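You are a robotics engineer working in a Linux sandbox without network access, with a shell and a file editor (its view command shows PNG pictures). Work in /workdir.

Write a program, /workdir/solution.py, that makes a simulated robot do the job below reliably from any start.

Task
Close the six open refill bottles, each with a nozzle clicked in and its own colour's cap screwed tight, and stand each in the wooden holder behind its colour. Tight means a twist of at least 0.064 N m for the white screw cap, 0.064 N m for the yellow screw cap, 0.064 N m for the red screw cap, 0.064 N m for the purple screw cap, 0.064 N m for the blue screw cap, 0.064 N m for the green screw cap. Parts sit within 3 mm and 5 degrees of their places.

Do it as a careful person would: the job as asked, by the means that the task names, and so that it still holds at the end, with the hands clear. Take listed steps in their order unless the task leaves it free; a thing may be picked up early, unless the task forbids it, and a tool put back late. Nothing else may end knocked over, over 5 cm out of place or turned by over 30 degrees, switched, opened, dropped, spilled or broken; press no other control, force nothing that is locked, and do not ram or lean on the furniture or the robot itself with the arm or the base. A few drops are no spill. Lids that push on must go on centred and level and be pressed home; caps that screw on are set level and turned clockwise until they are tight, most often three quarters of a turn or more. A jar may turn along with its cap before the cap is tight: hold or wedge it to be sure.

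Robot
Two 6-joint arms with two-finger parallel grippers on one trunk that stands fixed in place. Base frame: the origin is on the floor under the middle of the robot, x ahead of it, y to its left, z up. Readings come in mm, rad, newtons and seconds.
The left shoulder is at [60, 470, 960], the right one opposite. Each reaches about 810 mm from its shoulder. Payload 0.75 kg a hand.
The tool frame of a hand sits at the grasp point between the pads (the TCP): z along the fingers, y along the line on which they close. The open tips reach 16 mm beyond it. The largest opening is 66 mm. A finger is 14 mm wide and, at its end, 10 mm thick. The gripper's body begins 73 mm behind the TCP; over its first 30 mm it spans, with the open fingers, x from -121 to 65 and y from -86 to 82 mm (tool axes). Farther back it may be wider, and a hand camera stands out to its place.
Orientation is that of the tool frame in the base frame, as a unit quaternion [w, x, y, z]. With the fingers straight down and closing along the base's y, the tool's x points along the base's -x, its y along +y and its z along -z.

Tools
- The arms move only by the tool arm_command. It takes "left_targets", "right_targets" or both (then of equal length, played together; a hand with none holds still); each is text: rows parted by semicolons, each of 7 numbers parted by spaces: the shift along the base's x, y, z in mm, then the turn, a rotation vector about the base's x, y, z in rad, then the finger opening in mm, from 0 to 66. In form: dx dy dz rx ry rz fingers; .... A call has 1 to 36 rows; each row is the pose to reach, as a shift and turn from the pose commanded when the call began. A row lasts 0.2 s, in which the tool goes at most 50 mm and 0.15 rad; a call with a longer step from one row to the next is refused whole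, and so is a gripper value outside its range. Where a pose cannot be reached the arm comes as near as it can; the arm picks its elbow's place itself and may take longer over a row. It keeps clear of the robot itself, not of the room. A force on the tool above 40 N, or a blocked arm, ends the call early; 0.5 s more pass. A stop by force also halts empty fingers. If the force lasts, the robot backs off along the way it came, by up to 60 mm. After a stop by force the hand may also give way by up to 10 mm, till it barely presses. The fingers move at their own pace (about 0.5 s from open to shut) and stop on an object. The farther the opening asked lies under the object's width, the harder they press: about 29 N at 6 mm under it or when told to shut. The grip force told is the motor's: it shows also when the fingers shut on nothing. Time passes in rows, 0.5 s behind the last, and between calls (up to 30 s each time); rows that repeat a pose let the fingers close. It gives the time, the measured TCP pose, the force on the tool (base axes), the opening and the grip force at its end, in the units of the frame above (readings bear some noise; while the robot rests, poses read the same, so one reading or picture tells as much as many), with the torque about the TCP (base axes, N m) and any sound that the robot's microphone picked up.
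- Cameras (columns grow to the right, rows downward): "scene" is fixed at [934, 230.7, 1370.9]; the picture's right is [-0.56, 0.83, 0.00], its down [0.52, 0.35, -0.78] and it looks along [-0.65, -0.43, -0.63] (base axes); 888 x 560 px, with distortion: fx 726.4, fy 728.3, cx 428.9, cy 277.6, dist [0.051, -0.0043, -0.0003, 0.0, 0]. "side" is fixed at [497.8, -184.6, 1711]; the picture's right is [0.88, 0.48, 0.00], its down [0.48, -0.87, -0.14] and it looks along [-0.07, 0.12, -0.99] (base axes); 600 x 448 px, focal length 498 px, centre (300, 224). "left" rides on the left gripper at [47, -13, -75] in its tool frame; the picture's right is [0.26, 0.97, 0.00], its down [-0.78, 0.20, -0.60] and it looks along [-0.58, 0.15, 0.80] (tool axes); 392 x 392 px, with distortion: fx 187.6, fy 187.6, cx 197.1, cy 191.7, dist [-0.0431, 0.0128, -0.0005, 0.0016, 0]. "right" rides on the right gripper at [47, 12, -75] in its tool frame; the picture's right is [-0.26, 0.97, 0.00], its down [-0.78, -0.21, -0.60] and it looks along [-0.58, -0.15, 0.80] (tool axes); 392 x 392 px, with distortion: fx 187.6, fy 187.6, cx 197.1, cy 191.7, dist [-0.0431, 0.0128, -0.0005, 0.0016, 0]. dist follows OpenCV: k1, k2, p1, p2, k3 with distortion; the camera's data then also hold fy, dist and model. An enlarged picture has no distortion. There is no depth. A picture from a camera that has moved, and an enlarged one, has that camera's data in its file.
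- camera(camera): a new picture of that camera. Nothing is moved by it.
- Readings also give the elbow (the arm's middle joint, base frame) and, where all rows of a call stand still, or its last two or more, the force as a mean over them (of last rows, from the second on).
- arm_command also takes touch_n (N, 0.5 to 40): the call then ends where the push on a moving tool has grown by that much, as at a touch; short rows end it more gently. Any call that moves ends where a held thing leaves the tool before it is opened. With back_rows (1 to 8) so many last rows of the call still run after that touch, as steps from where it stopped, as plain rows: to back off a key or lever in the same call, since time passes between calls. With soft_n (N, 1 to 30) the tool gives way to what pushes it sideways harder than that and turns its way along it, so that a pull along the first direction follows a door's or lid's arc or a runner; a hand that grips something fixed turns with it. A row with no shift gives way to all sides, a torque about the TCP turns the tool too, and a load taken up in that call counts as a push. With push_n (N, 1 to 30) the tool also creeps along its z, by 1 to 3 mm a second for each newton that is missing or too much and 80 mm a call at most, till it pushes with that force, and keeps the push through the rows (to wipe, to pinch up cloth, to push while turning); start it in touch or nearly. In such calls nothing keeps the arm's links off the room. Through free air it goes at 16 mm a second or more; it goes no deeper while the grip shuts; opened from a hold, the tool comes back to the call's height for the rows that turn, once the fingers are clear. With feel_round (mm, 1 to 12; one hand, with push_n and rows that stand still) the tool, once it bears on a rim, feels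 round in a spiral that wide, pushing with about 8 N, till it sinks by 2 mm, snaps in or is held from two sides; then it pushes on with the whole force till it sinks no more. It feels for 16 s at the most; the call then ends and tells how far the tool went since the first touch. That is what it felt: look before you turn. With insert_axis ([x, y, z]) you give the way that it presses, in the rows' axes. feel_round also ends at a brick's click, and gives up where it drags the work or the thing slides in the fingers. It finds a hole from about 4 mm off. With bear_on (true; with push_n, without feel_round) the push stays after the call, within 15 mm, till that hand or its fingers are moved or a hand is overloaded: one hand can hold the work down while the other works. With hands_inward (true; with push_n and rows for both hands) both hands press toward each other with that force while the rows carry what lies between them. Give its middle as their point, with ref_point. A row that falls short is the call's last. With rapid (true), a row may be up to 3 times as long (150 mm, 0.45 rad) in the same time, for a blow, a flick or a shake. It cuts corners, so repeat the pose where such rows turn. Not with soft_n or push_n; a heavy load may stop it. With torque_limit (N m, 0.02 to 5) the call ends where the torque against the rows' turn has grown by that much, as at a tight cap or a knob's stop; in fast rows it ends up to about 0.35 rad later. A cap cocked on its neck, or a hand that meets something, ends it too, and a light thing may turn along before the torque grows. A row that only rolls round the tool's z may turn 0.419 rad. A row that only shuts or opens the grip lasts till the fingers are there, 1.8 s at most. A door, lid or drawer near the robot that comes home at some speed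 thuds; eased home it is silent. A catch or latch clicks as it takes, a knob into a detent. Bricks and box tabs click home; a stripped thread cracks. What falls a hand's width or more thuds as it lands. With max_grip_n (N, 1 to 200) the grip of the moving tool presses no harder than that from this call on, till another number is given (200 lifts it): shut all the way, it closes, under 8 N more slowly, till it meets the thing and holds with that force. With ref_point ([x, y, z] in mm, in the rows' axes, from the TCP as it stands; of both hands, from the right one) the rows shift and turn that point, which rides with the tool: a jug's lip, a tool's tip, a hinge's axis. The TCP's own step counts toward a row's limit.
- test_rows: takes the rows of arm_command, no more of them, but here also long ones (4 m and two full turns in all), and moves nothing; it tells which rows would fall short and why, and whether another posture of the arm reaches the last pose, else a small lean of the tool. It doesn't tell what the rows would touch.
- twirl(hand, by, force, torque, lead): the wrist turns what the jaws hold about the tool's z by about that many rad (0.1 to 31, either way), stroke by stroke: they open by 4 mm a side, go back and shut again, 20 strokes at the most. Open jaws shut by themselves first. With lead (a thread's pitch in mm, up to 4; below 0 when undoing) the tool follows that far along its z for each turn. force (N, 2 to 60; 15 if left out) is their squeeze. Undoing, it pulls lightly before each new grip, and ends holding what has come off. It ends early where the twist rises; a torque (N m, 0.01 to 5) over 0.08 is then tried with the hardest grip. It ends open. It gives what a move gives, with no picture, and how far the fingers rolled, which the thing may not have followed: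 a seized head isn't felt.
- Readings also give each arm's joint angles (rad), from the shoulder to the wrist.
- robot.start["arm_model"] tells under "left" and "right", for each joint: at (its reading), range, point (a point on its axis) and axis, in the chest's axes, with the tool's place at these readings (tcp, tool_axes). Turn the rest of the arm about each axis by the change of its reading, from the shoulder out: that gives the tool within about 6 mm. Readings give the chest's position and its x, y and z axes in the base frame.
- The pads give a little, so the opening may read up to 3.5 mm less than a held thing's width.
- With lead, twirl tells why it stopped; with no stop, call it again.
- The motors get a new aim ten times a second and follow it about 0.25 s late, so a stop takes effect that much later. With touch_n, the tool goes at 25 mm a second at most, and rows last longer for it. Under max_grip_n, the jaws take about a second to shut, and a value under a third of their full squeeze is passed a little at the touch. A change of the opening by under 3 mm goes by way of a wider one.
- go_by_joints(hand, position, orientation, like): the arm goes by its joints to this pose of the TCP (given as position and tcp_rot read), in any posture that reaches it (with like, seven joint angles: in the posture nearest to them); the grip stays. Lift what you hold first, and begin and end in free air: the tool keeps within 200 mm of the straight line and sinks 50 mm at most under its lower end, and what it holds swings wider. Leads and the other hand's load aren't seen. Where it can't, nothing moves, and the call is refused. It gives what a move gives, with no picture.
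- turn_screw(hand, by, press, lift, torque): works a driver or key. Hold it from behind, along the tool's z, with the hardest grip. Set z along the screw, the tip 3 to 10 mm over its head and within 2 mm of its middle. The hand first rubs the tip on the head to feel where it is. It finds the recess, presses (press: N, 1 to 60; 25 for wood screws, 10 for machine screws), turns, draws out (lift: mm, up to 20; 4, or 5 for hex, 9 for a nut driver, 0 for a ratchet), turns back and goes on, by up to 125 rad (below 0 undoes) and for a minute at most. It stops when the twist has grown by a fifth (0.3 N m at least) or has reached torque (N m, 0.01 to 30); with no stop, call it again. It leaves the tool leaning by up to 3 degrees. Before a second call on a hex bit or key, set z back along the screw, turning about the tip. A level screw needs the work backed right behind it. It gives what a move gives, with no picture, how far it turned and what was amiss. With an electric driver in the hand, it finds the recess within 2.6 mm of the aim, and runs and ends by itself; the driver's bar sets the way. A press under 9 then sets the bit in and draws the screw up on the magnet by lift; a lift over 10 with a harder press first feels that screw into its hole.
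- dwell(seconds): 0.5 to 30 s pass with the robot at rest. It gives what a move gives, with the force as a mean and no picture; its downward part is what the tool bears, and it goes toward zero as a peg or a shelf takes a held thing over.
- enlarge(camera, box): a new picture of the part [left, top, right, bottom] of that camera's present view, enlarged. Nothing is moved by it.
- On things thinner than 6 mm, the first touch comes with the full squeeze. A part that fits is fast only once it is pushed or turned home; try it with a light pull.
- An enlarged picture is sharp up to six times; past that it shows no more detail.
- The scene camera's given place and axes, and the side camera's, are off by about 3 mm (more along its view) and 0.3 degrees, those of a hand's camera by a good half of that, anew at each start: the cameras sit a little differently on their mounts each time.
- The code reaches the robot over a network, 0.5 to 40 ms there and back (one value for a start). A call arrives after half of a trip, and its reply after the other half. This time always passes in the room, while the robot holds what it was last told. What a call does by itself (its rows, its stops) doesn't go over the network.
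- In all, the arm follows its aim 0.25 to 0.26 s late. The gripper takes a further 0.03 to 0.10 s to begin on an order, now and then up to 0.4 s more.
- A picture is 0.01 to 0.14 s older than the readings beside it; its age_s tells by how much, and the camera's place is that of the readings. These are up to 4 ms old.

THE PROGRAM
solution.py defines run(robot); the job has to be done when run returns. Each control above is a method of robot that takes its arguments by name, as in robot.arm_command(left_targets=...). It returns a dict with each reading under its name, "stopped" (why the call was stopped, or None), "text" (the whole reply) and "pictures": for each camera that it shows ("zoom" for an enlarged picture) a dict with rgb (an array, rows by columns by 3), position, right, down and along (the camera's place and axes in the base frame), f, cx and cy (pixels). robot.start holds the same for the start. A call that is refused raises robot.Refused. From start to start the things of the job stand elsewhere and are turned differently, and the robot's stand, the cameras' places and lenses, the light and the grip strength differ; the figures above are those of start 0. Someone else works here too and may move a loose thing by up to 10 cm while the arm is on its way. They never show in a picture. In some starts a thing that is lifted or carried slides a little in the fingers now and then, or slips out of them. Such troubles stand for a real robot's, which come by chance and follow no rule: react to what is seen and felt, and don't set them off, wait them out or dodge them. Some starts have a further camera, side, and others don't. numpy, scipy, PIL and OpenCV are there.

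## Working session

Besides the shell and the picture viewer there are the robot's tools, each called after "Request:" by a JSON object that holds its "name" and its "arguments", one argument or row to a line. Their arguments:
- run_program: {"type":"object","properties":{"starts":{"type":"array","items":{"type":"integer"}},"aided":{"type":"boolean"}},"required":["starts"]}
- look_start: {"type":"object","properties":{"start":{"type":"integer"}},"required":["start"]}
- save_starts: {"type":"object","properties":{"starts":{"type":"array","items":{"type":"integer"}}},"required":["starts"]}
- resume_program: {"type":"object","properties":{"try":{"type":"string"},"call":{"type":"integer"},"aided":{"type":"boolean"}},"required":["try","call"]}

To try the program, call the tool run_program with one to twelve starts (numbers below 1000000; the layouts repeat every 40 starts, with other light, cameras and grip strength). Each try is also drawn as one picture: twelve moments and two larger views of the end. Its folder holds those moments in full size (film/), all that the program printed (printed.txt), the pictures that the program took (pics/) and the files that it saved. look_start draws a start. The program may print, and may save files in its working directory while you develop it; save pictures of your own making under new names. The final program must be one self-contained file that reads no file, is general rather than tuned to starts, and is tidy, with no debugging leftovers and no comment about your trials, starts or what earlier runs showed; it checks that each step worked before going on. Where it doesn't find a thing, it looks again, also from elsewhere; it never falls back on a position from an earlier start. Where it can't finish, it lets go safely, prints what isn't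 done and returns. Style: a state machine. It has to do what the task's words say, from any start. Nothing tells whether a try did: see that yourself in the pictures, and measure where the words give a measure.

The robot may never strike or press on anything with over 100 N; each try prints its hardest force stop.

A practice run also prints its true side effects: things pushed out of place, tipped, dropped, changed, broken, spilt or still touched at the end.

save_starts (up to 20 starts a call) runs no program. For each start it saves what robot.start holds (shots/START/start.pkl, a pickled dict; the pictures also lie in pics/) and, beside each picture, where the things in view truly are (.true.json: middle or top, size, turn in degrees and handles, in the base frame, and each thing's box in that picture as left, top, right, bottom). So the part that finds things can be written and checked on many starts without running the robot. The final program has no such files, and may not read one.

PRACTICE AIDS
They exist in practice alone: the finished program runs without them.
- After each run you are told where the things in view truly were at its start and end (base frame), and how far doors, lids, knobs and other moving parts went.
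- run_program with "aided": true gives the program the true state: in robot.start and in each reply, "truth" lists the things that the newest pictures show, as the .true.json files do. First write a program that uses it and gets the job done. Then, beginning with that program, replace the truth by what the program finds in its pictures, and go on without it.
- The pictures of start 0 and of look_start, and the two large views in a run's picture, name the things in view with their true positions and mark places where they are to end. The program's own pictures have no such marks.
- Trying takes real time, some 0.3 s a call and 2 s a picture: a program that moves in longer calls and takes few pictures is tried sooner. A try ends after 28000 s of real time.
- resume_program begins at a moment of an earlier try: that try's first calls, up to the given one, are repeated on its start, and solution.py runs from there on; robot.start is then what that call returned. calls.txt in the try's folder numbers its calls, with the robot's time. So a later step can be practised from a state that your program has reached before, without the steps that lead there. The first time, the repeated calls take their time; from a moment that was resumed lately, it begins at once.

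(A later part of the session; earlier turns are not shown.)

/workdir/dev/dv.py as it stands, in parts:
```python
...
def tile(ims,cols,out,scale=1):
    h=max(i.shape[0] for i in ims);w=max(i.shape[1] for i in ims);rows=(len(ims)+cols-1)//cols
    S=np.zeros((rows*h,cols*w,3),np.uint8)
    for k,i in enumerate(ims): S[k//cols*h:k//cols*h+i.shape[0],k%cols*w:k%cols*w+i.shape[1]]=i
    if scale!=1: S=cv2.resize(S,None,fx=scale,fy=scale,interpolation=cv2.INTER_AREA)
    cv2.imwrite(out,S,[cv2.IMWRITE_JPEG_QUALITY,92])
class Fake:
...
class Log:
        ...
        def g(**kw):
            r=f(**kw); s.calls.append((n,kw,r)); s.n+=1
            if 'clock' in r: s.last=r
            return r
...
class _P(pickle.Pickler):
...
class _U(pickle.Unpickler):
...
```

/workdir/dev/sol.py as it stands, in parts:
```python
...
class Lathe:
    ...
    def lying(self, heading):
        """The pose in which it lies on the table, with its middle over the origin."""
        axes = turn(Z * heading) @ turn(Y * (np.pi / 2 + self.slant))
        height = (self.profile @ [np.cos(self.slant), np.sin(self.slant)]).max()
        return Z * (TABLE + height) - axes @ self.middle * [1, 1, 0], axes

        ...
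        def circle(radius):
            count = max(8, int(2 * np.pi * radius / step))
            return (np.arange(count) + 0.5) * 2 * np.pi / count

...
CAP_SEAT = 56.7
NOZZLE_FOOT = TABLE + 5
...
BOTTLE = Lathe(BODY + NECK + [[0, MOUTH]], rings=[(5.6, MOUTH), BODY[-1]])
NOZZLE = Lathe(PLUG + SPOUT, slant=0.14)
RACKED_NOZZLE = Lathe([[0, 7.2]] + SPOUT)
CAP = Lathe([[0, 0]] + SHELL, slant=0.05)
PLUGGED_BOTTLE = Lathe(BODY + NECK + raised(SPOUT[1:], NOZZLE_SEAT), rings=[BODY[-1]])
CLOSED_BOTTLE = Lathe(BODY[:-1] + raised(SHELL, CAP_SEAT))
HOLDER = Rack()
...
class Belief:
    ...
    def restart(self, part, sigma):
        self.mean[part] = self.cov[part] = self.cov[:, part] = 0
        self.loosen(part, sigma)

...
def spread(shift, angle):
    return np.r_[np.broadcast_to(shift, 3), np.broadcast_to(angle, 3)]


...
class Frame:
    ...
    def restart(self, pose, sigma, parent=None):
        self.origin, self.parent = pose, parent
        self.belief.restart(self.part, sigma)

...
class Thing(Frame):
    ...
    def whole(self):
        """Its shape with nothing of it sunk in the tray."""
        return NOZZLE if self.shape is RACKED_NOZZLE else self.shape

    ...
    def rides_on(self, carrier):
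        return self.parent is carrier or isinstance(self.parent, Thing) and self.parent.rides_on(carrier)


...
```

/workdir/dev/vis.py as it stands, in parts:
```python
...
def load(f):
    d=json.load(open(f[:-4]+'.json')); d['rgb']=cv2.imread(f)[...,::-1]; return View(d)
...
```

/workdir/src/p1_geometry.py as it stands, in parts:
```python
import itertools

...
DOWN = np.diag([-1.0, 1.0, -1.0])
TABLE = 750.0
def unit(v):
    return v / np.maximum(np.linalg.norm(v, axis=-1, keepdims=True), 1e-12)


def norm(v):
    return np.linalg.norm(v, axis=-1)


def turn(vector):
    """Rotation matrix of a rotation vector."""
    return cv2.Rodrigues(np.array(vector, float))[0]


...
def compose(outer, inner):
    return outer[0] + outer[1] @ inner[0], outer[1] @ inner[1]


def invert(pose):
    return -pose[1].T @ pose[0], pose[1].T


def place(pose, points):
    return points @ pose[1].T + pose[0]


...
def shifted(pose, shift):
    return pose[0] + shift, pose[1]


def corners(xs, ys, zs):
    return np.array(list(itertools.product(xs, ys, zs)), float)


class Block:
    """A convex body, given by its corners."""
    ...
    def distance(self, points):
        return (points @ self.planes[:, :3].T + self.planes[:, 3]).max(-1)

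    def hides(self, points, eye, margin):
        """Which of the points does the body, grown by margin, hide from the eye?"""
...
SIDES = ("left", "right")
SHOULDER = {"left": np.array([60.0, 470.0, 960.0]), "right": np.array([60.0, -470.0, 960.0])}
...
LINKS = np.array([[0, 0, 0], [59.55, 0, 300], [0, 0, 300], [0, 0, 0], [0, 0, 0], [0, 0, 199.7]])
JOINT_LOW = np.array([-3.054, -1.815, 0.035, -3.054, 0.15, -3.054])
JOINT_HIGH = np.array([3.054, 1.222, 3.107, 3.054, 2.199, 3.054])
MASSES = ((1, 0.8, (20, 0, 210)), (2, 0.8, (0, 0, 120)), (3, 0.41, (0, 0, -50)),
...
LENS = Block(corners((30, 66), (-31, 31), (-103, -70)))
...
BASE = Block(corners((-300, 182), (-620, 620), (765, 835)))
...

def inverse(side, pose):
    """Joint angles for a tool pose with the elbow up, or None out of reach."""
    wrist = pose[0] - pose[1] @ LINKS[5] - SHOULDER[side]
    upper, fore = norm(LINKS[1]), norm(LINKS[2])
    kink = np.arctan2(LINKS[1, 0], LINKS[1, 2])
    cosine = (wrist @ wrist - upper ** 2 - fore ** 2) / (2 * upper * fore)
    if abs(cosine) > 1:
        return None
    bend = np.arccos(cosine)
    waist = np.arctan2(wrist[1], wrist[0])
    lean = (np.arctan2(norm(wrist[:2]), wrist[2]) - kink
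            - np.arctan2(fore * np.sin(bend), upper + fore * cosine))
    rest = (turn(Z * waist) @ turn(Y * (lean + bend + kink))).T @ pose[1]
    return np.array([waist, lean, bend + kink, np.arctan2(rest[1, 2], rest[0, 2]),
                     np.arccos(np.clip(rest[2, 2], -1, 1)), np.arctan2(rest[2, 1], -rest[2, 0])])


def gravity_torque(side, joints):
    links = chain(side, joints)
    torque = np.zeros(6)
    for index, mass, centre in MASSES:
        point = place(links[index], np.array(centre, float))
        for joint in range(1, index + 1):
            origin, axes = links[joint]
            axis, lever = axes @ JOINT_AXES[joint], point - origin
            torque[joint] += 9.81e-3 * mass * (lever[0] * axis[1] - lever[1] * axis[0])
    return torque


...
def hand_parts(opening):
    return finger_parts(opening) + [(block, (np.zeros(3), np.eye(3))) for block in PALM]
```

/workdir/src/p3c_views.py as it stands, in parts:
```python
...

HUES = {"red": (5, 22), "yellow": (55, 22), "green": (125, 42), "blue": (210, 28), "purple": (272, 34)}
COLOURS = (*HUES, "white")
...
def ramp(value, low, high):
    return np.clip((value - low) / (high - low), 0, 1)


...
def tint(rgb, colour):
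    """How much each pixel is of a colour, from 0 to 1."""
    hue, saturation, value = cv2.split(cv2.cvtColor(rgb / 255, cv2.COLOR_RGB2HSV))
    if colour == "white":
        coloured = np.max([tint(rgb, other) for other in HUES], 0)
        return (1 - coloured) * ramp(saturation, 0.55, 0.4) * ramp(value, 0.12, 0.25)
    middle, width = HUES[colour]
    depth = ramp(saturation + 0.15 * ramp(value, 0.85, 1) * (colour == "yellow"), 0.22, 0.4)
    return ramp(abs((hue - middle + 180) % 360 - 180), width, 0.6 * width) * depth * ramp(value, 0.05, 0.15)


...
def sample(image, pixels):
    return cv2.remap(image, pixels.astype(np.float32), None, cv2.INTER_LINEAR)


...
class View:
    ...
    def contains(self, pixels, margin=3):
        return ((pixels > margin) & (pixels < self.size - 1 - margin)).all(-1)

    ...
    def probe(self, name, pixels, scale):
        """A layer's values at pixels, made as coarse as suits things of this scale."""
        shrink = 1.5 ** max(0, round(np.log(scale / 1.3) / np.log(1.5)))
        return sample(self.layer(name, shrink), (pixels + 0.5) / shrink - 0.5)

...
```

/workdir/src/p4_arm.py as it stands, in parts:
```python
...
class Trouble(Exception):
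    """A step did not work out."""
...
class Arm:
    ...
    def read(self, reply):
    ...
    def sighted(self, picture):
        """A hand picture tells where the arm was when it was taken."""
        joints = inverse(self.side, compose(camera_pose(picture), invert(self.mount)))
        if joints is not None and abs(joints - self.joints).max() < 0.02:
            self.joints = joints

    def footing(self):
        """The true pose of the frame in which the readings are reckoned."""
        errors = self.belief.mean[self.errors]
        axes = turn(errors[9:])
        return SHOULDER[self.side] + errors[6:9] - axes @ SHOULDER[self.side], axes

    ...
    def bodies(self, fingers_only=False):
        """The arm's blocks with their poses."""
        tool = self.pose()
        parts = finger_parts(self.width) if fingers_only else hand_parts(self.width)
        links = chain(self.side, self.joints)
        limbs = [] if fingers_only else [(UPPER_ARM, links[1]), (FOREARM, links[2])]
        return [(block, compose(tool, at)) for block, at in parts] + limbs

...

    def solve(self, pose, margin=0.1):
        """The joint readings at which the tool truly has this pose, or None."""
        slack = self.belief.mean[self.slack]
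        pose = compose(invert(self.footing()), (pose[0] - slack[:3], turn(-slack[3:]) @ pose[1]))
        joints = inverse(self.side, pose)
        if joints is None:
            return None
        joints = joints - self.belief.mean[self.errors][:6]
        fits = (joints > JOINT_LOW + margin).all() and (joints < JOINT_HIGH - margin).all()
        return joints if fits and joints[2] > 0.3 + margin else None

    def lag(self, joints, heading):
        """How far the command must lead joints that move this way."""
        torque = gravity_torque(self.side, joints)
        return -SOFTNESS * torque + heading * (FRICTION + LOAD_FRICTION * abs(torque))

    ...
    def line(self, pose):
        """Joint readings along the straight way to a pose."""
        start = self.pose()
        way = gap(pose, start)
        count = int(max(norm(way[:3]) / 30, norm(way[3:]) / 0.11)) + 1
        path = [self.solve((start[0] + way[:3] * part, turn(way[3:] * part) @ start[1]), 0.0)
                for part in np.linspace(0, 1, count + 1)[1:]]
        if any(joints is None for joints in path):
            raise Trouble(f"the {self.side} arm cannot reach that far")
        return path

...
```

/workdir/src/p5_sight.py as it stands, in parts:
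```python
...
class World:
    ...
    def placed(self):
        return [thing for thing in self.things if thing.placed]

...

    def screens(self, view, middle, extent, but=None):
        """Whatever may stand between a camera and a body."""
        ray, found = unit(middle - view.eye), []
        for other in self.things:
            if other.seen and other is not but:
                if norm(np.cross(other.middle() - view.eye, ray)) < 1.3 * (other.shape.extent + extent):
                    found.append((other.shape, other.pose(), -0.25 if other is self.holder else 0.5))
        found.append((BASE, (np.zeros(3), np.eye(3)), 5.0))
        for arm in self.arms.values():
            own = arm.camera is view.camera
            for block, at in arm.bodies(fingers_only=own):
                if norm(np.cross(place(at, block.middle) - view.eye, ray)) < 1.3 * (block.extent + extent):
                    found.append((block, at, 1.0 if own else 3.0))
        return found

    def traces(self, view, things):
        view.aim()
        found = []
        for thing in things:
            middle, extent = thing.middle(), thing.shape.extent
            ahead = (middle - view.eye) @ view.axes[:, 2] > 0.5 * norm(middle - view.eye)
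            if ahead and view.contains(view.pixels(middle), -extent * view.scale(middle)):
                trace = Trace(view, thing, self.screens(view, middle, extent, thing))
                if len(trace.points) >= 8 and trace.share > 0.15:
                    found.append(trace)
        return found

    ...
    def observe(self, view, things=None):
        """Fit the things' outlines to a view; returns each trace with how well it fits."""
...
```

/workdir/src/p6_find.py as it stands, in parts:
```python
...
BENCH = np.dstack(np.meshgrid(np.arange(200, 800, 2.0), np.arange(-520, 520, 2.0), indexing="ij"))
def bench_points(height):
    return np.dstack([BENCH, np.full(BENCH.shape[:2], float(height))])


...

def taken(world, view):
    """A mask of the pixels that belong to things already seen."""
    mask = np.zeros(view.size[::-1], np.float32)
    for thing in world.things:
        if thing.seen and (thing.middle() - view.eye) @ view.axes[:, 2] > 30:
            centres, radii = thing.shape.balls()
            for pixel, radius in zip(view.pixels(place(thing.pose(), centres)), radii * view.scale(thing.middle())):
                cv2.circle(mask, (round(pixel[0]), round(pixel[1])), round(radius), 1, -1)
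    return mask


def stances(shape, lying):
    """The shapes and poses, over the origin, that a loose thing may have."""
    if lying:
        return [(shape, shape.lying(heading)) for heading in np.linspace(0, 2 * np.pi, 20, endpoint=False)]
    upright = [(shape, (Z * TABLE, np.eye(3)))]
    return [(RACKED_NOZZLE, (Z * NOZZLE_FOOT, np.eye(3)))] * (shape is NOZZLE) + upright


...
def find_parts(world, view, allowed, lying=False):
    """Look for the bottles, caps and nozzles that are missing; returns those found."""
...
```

```bash
cd /workdir; python3 - <<'E'
s=open('src/p3c_views.py').read()
s=s.replace('"purple": (272, 34)','"purple": (266, 34)').replace('"green": (125, 42)','"green": (122, 42)').replace('"blue": (210, 28)','"blue": (213, 26)')
s=s.replace("ramp(saturation, 0.55, 0.4) * ramp(value, 0.12, 0.25)","ramp(saturation, 0.36, 0.22) * ramp(value, 0.12, 0.25)")
open('src/p3c_views.py','w').write(s)

s=open('src/p1_geometry.py').read()
i,j=s.index('def inverse(side'),s.index('def gravity_torque')
s=s[:i]+'''def inverse(side, pose):
    """Joint angles for one or many tool poses, with the elbow up; NaN out of reach."""
    wrist = pose[0] - pose[1] @ LINKS[5] - SHOULDER[side]
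    upper, fore = norm(LINKS[1]), norm(LINKS[2])
    kink = np.arctan2(LINKS[1, 0], LINKS[1, 2])
    cosine = (norm(wrist) ** 2 - upper ** 2 - fore ** 2) / (2 * upper * fore)
    bend = np.arccos(np.where(abs(cosine) > 1, np.nan, cosine))
    lean = (np.arctan2(norm(wrist[..., :2]), wrist[..., 2]) - kink
            - np.arctan2(fore * np.sin(bend), upper + fore * cosine))
    out, pitch = unit(wrist * [1, 1, 0]), (lean + bend + kink)[..., None]
    rest = np.stack([out * np.cos(pitch) - Z * np.sin(pitch), np.cross(Z, out),
                     out * np.sin(pitch) + Z * np.cos(pitch)], -2) @ pose[1]
    return np.stack([np.arctan2(out[..., 1], out[..., 0]), lean, bend + kink,
                     np.arctan2(rest[..., 1, 2], rest[..., 0, 2]), np.arccos(np.clip(rest[..., 2, 2], -1, 1)),
                     np.arctan2(rest[..., 2, 1], -rest[..., 2, 0])], -1)


'''+s[j:]
s=s.replace('''    return outer[0] + outer[1] @ inner[0], outer[1] @ inner[1]''','''    return outer[0] + (outer[1] @ inner[0][..., None])[..., 0], outer[1] @ inner[1]''')
s=s.replace('''JOINT_LOW = np.array([-3.054, -1.815, 0.035, -3.054, 0.15, -3.054])
JOINT_HIGH = np.array([3.054, 1.222, 3.107, 3.054, 2.199, 3.054])''','''JOINT_LOW = np.array([-3.05, -1.81, 0.28, -2.2, 0.12, -3.05])
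JOINT_HIGH = np.array([3.05, 1.3, 3.1, 2.2, 2.2, 3.05])''')
open('src/p1_geometry.py','w').write(s)

s=open('src/p4_arm.py').read()
s=s.replace("if joints is not None and abs(joints - self.joints).max() < 0.02:","if abs(joints - self.joints).max() < 0.02:")
i,j=s.index('    def solve(self'),s.index('    def lag(self')
s=s[:i]+'''    def solve(self, pose, margin=0.0):
        """The joint readings at which the tool truly has one or many poses; NaN where it cannot."""
        slack = self.belief.mean[self.slack]
        pose = compose(invert(self.footing()), (pose[0] - slack[:3], turn(-slack[3:]) @ pose[1]))
        joints = inverse(self.side, pose) - self.belief.mean[self.errors][:6]
        fits = ((joints > JOINT_LOW + margin) & (joints < JOINT_HIGH - margin)).all(-1, keepdims=True)
        return np.where(fits, joints, np.nan)

'''+s[j:]
s=s.replace("turn(way[3:] * part) @ start[1]), 0.0)","turn(way[3:] * part) @ start[1]))").replace("if any(joints is None for joints in path):","if np.isnan(path).any():")
open('src/p4_arm.py','w').write(s)

s=open('src/p6_find.py').read()
i,j=s.index('def taken'),s.index('def stances')
s=s[:i]+'''def taken(world, view):
    """A mask of the pixels that belong to the robot or to things already seen."""
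    mask = np.zeros(view.size[::-1], np.float32)
    for thing in world.things:
        if thing.seen and (thing.middle() - view.eye) @ view.axes[:, 2] > 30:
            centres, radii = thing.shape.balls()
            for pixel, radius in zip(view.pixels(place(thing.pose(), centres)), radii * view.scale(thing.middle())):
                cv2.circle(mask, (round(pixel[0]), round(pixel[1])), round(radius), 1, -1)
    for block, at, _ in world.robot_screens(view):
        points = place(at, block.points)
        if ((points - view.eye) @ view.axes[:, 2]).mean() > 0:
            cv2.fillConvexPoly(mask, cv2.convexHull(view.pixels(points).clip(-9000, 9000).astype(np.int32)), 1)
    return mask


'''+s[j:]
s+='''def bareness(world, view):
    """Where a view shows the bench at all, and where it shows it bare."""
    points = bench_points(TABLE)
    pixels = view.pixels(points)
    ahead = (points - view.eye) @ view.axes[:, 2] > 0.5 * norm(points - view.eye)
    shown = ahead & view.contains(pixels) & (sample(cv2.dilate(taken(world, view), np.ones((7, 7))), pixels) < 0.5)
    if not shown.any():
        return shown, shown
    rgb = view.probe("rgb", pixels, view.scale(points[shown].mean(0)))
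    top = rgb.max(2)
    grey = (top - rgb.min(2) < 0.22 * top + 6) & (top < 225)
    rough = norm(rgb - cv2.GaussianBlur(rgb, (0, 0), 2.5)) > 8 + 0.12 * top
    return shown, shown & grey & ~rough


def label_colours(world, view):
    """For each label that a view shows, how much it looks like each colour."""
    pose, votes = world.holder.pose(), np.zeros((6, 6))
    patch = corners((-3, 0, 3), np.linspace(-11, 11, 7), (0,))
    for index, centre in enumerate(HOLDER.labels):
        points = place(pose, centre + patch)
        shown = view.contains(view.pixels(points))
        for screen, at, margin in world.screens(view, points.mean(0), 16, world.holder):
            shown &= ~screen.hides(place(invert(at), points), place(invert(at), view.eye), margin + 1)
        if shown.sum() > 8:
            pixels, scale = view.pixels(points[shown])[None], view.scale(points[0])
            votes[index] = [view.probe(colour, pixels, scale).mean() for colour in COLOURS]
    return votes


'''
open('src/p6_find.py','w').write(s)

s=open('src/p5_sight.py').read()
i,j=s.index('    def screens(self'),s.index('    def traces(self')
s=s[:i]+'''    def robot_screens(self, view):
        """The robot's blocks that a camera may see, with their poses and margins."""
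        found = [(BASE, (np.zeros(3), np.eye(3)), 5.0)]
        for arm in self.arms.values():
            own = arm.camera is view.camera
            found += [(block, at, 1.0 if own else 3.0) for block, at in arm.bodies(fingers_only=own)]
        return [(block, at, margin) for block, at, margin in found
                if block.distance(place(invert(at), view.eye)) > margin]

    def screens(self, view, middle, extent, but=None):
        """Whatever may stand between a camera and a body."""
        found = [(other.shape, other.pose(), -0.25 if other is self.holder else 0.5)
                 for other in self.things if other.seen and other is not but]
        ray = unit(middle - view.eye)
        return [(shape, at, margin) for shape, at, margin in found + self.robot_screens(view)
                if norm(np.cross(place(at, shape.middle) - view.eye, ray)) < 1.3 * (shape.extent + extent)]

'''+s[j:]
open('src/p5_sight.py','w').write(s)
E
cat > src/p7_plan.py <<'E'
# ---------------------------------------------------------------------------
# Planning. A hand comes down on a thing and leaves it straight upward, and it
# crosses the bench above everything, so only the low poses need to be clear.
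# ---------------------------------------------------------------------------

Grip = collections.namedtuple("Grip", "low depth opening width")
Station = collections.namedtuple("Station", "arm pose cost")

# low: height of the fingertips on the thing; depth: how far behind the tips its axis passes.
GRIPS = {NOZZLE: Grip(11.0, 3.5, 30.0, 10.8), CAP: Grip(4.0, 9.0, 44.0, 24.5),
         BOTTLE: Grip(58.5, 5.0, 34.0, 14.0), PLUGGED_BOTTLE: Grip(58.5, 5.0, 34.0, 14.0),
         CLOSED_BOTTLE: Grip(CAP_SEAT + 4.0, 9.0, 44.0, 24.5)}
TILTS = np.radians([0, 8, 16, 24, 32, 40, 48, 56, 64, 72, -8, -16, -24, -32, -40])
TURNS = np.array([turn(Z * angle) for angle in np.linspace(0, 2 * np.pi, 30, endpoint=False)])
SIGHT = Block(np.r_[corners((44, 50), (-14, 14), (-75,)), corners((6, 14), (-4, 4), (-5,))])
HEADROOM = 125.0
CARRY_COST = 2.5
SCREW_OPENING = 50.0
SCREW_HEIGHT = 20.0


def grasp(shape, tilt):
    """The tool's pose in the frame of a thing that it holds, tilted off the thing's axis."""
    grip, axes = GRIPS[shape], turn(-Y * tilt) @ DOWN
    height = grip.low + grip.depth * np.cos(tilt) + 5.1 * abs(np.sin(tilt))
    return Z * height - axes @ [3.4, 0, 15 - grip.depth], axes


def round_about(origin, tool):
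    """All the ways to have a tool pose that is given in the frame of an upright thing."""
    return compose((origin, TURNS), tool)


def hand_corners(opening):
    parts = [place(at, block.points) for block, at in hand_parts(opening)]
    return np.concatenate(parts[0:4:2]), np.concatenate([parts[1], *parts[3:], LENS.points])


def clearances(parts, poses, centres, radii):
    """For each of many tool poses, the least distance from parts of the hand to some balls."""
    local = (centres - poses[0][:, None]) @ poses[1]
    return np.min([(block.distance((local - at[0]) @ at[1]) - radii).min(1, initial=99) for block, at in parts], 0)


def excess(value):
    return np.maximum(value, 0) ** 2


class Planner:
    def __init__(self, world):
        self.world = world
        self.shown, self.bare = np.zeros((2, *BENCH.shape[:2]))
        self.tray, self.span = np.zeros((0, 3)), (0.0, 0.0)

    def take_stock(self):
        """Note the tray, and the stretch of the bench that the job's things mark out."""
        things = [thing for thing in self.world.placed() if not thing.parent]
        racked = [thing.pose()[0][:2] for thing in things if thing.shape is RACKED_NOZZLE]
        if len(racked) > 2:
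            middle, size, angle = cv2.minAreaRect(np.float32(racked))
            runs = [np.linspace(-side / 2 - 10, side / 2 + 10, int(side / 7) + 4) for side in size]
            self.tray = place((np.r_[middle, TABLE + 9], turn(Z * np.radians(angle))), corners(*runs, (0,)))
        reach = np.concatenate([place(thing.pose(), thing.shape.balls()[0]) for thing in things] + [self.tray])
        self.span = reach[:, 0].min(), reach[:, 0].max()
        for thing in things:
            if thing.kind in ("bottle", "cap"):
                self.bare[norm(BENCH - thing.middle()[:2]) < 18] = 99

    def balls(self, ignore=()):
        """Centres and radii of the balls that fill everything at rest, but for some things."""
        centres, radii = [self.tray], [np.full(len(self.tray), 4.0)]
        for thing in self.world.placed():
            held = any(thing.rides_on(arm) for arm in self.world.arms.values())
            if not held and thing not in ignore:
                more_centres, more_radii = thing.shape.balls()
                centres, radii = centres + [place(thing.pose(), more_centres)], radii + [more_radii]
        return np.concatenate(centres), np.concatenate(radii)

    def level(self):
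        """The height above which a hand and its load are clear of everything."""
        centres, radii = self.balls()
        return max((centres[:, 2] + radii).max(initial=0), BASE.points[:, 2].max()) + 16

    def costs(self, arm, poses, opening, balls, low=False):
        """How awkward each of many tool poses is; infinite where it is out of reach or not clear."""
        joints = arm.solve(poses, 0.17)
        raised = [arm.solve(shifted(poses, Z * HEADROOM * part), 0.08) for part in (0.5, 1)]
        costs = np.full(len(joints), np.inf)
        able = np.isfinite(joints + sum(raised)).all(1) & (abs(joints[:, 5] - raised[1][:, 5]) < 2)
        if not able.any():
            return costs
        joints, poses = joints[able], (poses[0][able], poses[1][able])
        tips, body = (poses[0][:, None] + points @ poses[1].transpose(0, 2, 1) for points in hand_corners(opening))
        centres, radii = balls
        near = (norm(centres - poses[0].mean(0))[:] < 190) & (centres[:, 2] + radii + 12 > min(tips[..., 2].min(), body[..., 2].min()))
        lens = [(LENS, (np.zeros(3), np.eye(3)))]
        room = np.min([clearances(hand_parts(opening) + lens, poses, centres[near], radii[near]),
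                       body[..., 2].min(1) - TABLE - 6, BASE.distance(np.c_["1", tips, body]).min(1) - 15], 0)
        overhang = np.where(body[..., 2] < TABLE + 200, body[..., 0], 0).max(1) - self.span[1]
        own_view = clearances([(SIGHT, lens[0][1])], poses, centres[near], radii[near])
        pads = poses[0].mean(0) - Z * 12
        ray = pads + np.outer(np.arange(25, 250, 12), unit(self.world.lenses["scene"].eye - pads))
        far_view = clearances(hand_parts(opening), poses, ray, 0)
        tilt = np.arccos(np.clip(-poses[1][:, 2, 2], -1, 1))
        cost = (2 * tilt ** 2 + 3 * excess(1 - joints[:, 2]) + 3 * excess(0.7 - joints[:, 4])
                + 0.2 * joints[:, 3] ** 2 + 0.02 * joints[:, 5] ** 2 + excess(12 - room) / 20
                + excess(overhang - 55) / 2000 + 0.6 * ramp(own_view, 4, -2) + 0.5 * ramp(far_view, 12, 0))
        costs[able] = np.where(room > 2.5, cost, np.inf)
        return costs

    def station(self, arm, poses, opening, ignore):
        """The best of many tool poses."""
        costs = self.costs(arm, poses, opening, self.balls(ignore))
        best = costs.argmin()
        return Station(arm, (poses[0][best], poses[1][best]), costs[best])

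    def pick_poses(self, thing, tilts):
        """Tool poses that grasp a thing, for each tilt and each turn about its axis."""
        shape, (origin, axes) = thing.whole(), thing.pose()
        if thing.lean() < 0.7:
            return self.upright_poses(shape, origin, tilts)
        flat = np.c_[unit(np.cross(axes[:, 2], np.cross(axes[:, 2], Z))), np.zeros(3), axes[:, 2]]
        flat[:, 1] = np.cross(flat[:, 2], flat[:, 0])
        poses = []
        for tilt in tilts:
            point, tool = compose((origin, flat @ turn(Z * np.pi * (tilt < 0))), grasp(shape, tilt))
            sunk = TABLE + 0.7 - place((point, tool), hand_corners(0)[0])[:, 2].min()
            poses.append((point + Z * max(sunk, 0), tool) if sunk < 2 else (point * np.nan, tool))
        return tuple(np.array(column)[:, None] for column in zip(*poses))

    def upright_poses(self, shape, origin, tilts):
        return tuple(np.array(column) for column in zip(*[round_about(origin, grasp(shape, tilt)) for tilt in tilts]))

    def table(self, poses, opening, balls):
        """Costs by arm, tilt and turn."""
        flat = poses[0].reshape(-1, 3), poses[1].reshape(-1, 3, 3)
        return np.array([self.costs(arm, flat, opening, balls).reshape(poses[0].shape[:2])
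                         for arm in self.world.arms.values()])

    def pick_table(self, thing):
        ignore = [other for other in self.world.things if other is thing or other is thing.parent and other.kind == "bottle"]
        return self.table(self.pick_poses(thing, TILTS), GRIPS[thing.whole()].opening, self.balls(ignore))

    def put_table(self, shape, origin, ignore):
        return self.table(self.upright_poses(shape, origin, TILTS), GRIPS[shape].opening, self.balls(ignore))

    def screw_costs(self, origin, ignore):
        """For each arm, how awkward it is to turn a cap right round on a bottle that stands here."""
        poses, costs = round_about(origin, (Z * (CAP_SEAT + SCREW_HEIGHT), DOWN)), []
        for arm in self.world.arms.values():
            able = np.isfinite(arm.solve(poses, 0.25)).all(1)
            ways = self.costs(arm, (poses[0][able], poses[1][able]), SCREW_OPENING, self.balls(ignore))
            costs.append(0.7 * ways.min() + 0.3 * ways.max() if able.sum() > 24 else np.inf)
        return np.array(costs)

    def spots(self, ignore, count=45):
        """Places on the bare bench with room round them."""
        doubtful = np.float32((self.shown + self.bare == 0) | (self.bare < 0.7 * self.shown))
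        free = cv2.blur(doubtful, (29, 29)) < 0.04
        spots = BENCH[5::11, 5::11][free[5::11, 5::11]]
        spots = spots[(spots[:, 0] > self.span[0] + 15) & (spots[:, 0] < self.span[1] - 20)]
        centres, radii = self.balls(ignore)
        spots = spots[(norm(spots[:, None] - centres[:, :2]) - radii).min(1) > 28]
        spots = spots[np.min([norm(spots - point[:2]) for point in SHOULDER.values()], 0) < 690]
        spots = spots[np.argsort(abs(spots[:, 1]) + 0.5 * spots[:, 0])]
        chosen = []
        for spot in spots:
            if all(norm(spot - other) > 28 for other in chosen):
                chosen.append(spot)
        return [np.r_[spot, TABLE] for spot in chosen[:count]]

    def link(self, picks, puts):
        """The cost of one carry between two tables."""
        return (picks.min(2) + puts.min(2)).min() + CARRY_COST

    def carry(self, thing, picks, puts):
        """The station at which to take a thing up, so that the same grasp can set it down."""
        total = picks + puts.min(2, keepdims=True)
        side, tilt, way = np.unravel_index(total.argmin(), total.shape)
        points, axes = self.pick_poses(thing, TILTS[tilt:tilt + 1])
        return Station(self.world.arms[SIDES[side]], (points[0, way], axes[0, way]), total.min())

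    def route(self, thing, origin, ignore):
        """The first carry of the cheapest way to stand a thing somewhere: its station and its end.

        The end is None where one carry does it, else a spot to set the thing down at on the way.
        """
        shape, picks = thing.whole(), self.pick_table(thing)
        puts = self.put_table(shape, origin, [thing, *ignore])
        ways = [(self.link(picks, puts), None, puts)]
        if ways[0][0] > 3 * CARRY_COST and np.isfinite(picks.min() + puts.min()):
            for spot in self.spots([thing]):
                halts = self.put_table(shape, spot, [thing])
                ways.append((self.link(picks, halts) + self.link(halts, puts) + CARRY_COST, spot, halts))
        cost, spot, puts = min(ways, key=lambda way: way[0])
        return (self.carry(thing, picks, puts), spot) if np.isfinite(cost) else None

    def workplace(self, bottle, cap, hole):
        """Where to screw a bottle's cap on: the station to take it up at and the spot, or None for where it is."""
        picks, cap_picks = self.pick_table(bottle), self.pick_table(cap)
        shelves = self.put_table(CLOSED_BOTTLE, hole, [bottle, cap])
        ways = []
        for spot in [None] * (bottle.lean() < 0.2) + self.spots([bottle]):
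            origin = bottle.pose()[0] if spot is None else spot
            cost = self.screw_costs(origin, [bottle]).min()
            if np.isfinite(cost):
                here = self.put_table(CLOSED_BOTTLE, origin, [bottle])
                cost += min(self.link(cap_picks, here), 5 * CARRY_COST) + min(self.link(here, shelves), 7 * CARRY_COST)
                ways.append((cost + (0 if spot is None else self.link(picks, here) + CARRY_COST), spot, here))
        cost, spot, here = min(ways, key=lambda way: way[0], default=(np.inf, None, None))
        if not np.isfinite(cost):
            raise Trouble(f"there is no place to screw the cap on the {bottle}")
        return None if spot is None else (self.carry(bottle, picks, here), spot)


E
sed -i 's/^import itertools$/import collections\nimport itertools/' src/p1_geometry.py
python3 dev/build.py; cd dev; cat > t5.py <<'E'
from dv import *
L=pickle.load(open('layouts.pkl','rb'))
def world(n):
    s=pickle.load(open(f'/workdir/shots/{n}/start.pkl','rb')); W=World(Fake(s)); P=Planner(W); N=[t for t in W.things if t.kind=='nozzle']
    for t in L[n]:
        w=t['name'].split(); c=np.array(t['centre']); T=W.holder if 'holder' in w else W.bottles[w[0]] if 'bottle' in w else W.caps[w[0]] if 'cap' in w else N.pop()
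        pose=(np.r_[c[:2],NOZZLE_FOOT if T.kind=='nozzle' else TABLE],turn(Z*np.radians(t['yaw']+90)) if T is W.holder else np.eye(3))
        if t['tilt']>2: T.shape=NOZZLE; pose=shifted(NOZZLE.lying(np.radians(t['yaw']-90)),np.r_[c[:2],0])
        T.restart(pose,spread([.5,.5,0],0)); T.placed=T.seen=True
    for cam in ('side','scene'):
        v=W.lenses[cam]; W.observe(v)
        rel=place(invert(W.holder.pose()),bench_points(TABLE)); allowed=(rel[...,1]<250)&(rel[...,1]>-330)&(rel[...,0]>-260)&(rel[...,0]<120)
        if not all(t.seen for t in W.things): find_parts(W,v,allowed); W.observe(v)
    V=0
    for cam in ('side','scene'):
        a,b=bareness(W,W.lenses[cam]); P.shown+=a; P.bare+=b; V=V+label_colours(W,W.lenses[cam])
    P.take_stock(); P.votes=V
    return W,P
if __name__=='__main__':
    ims=[]
    for n in eval(sys.argv[1]):
        W,P=world(n); pickle.dump((W,P),open(f'/tmp/w{n}.pkl','wb')) if 0 else None
        for v in W.lenses.values(): v.layers={}
        import dv; dv._P(open(f'/workdir/dev/cache/w{n}.pkl','wb')).dump((W,P))
        r,c=linear_sum_assignment(-P.votes); print(n,''.join(COLOURS[k][0] for k in c),P.votes[r,c].min().round(2),[str(t) for t in W.things if not t.seen],end=' | ')
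E
mkdir -p cache; (python3 t5.py "range(20)" > /tmp/a.txt & python3 t5.py "range(20,40)" > /tmp/b.txt; wait); cat /tmp/a.txt /tmp/b.txt
```

```text
0 gbpryw 0.73 [] | 1 gbprwy 0.0 [] | 2 gbpryw 0.44 ['nozzle'] | 3 gbpryw 1.09 [] | 4 gbpryw 1.94 [] | 5 gbpryw 1.86 [] | 6 gbpryw 1.0 [] | 7 gbpryw 0.0 [] | 8 gbpryw 0.92 [] | 9 gbpryw 1.49 [] | 10 gbpryw 1.68 [] | 11 gbprwy 0.0 [] | 12 gbpryw 0.44 [] | 13 gbpryw 1.0 [] | 14 gbpryw 0.99 [] | 15 gbpryw 1.93 [] | 16 gbpryw 1.25 [] | 17 gbprwy 0.0 [] | 18 gbpryw 0.14 [] | 19 gbpryw 1.22 [] | 20 gbpryw 1.3 [] | 21 gbpryw 0.84 [] | 22 gbpryw 1.41 [] | 23 gbprwy 0.0 [] | 24 gbpryw 0.88 [] | 25 gbpryw 1.62 [] | 26 gbpryw 0.98 [] | 27 gbpryw 1.34 [] | 28 gbpryw 0.0 [] | 29 gbpryw 1.0 [] | 30 gbpryw 1.86 [] | 31 gbpryw 1.25 [] | 32 gbpryw 1.0 [] | 33 gbpwyr 0.0 [] | 34 gbpryw 1.96 [] | 35 gbpryw 0.08 [] | 36 gbpryw 0.85 [] | 37 gbpryw 0.0 [] | 38 gbpryw 1.74 [] | 39 gbpryw 0.14 [] | 
```

```bash
cd /workdir/dev; cat > t6.py <<'E'
from dv import *
import dv
def cached(n): return dv._U(open(f'/workdir/dev/cache/w{n}.pkl','rb')).load()
if __name__=='__main__':
  ims=[]
  for n in (1,7,11,17,23,33,28,37):
    W,P=cached(n)
    for cam in ('scene','side'):
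        v=W.lenses[cam]; g=np.dstack(np.meshgrid(np.arange(-145,145,.7),np.arange(35,-45,-.7)))[...,::-1]
        ims.append(sample(v.rgb,v.pixels(place(W.holder.pose(),np.dstack([g,np.full(g.shape[:2],24)]))))[...,::-1])
  tile(ims,4,'../view/a.jpg')
E
python3 t6.py
```

```text
(no output)
```

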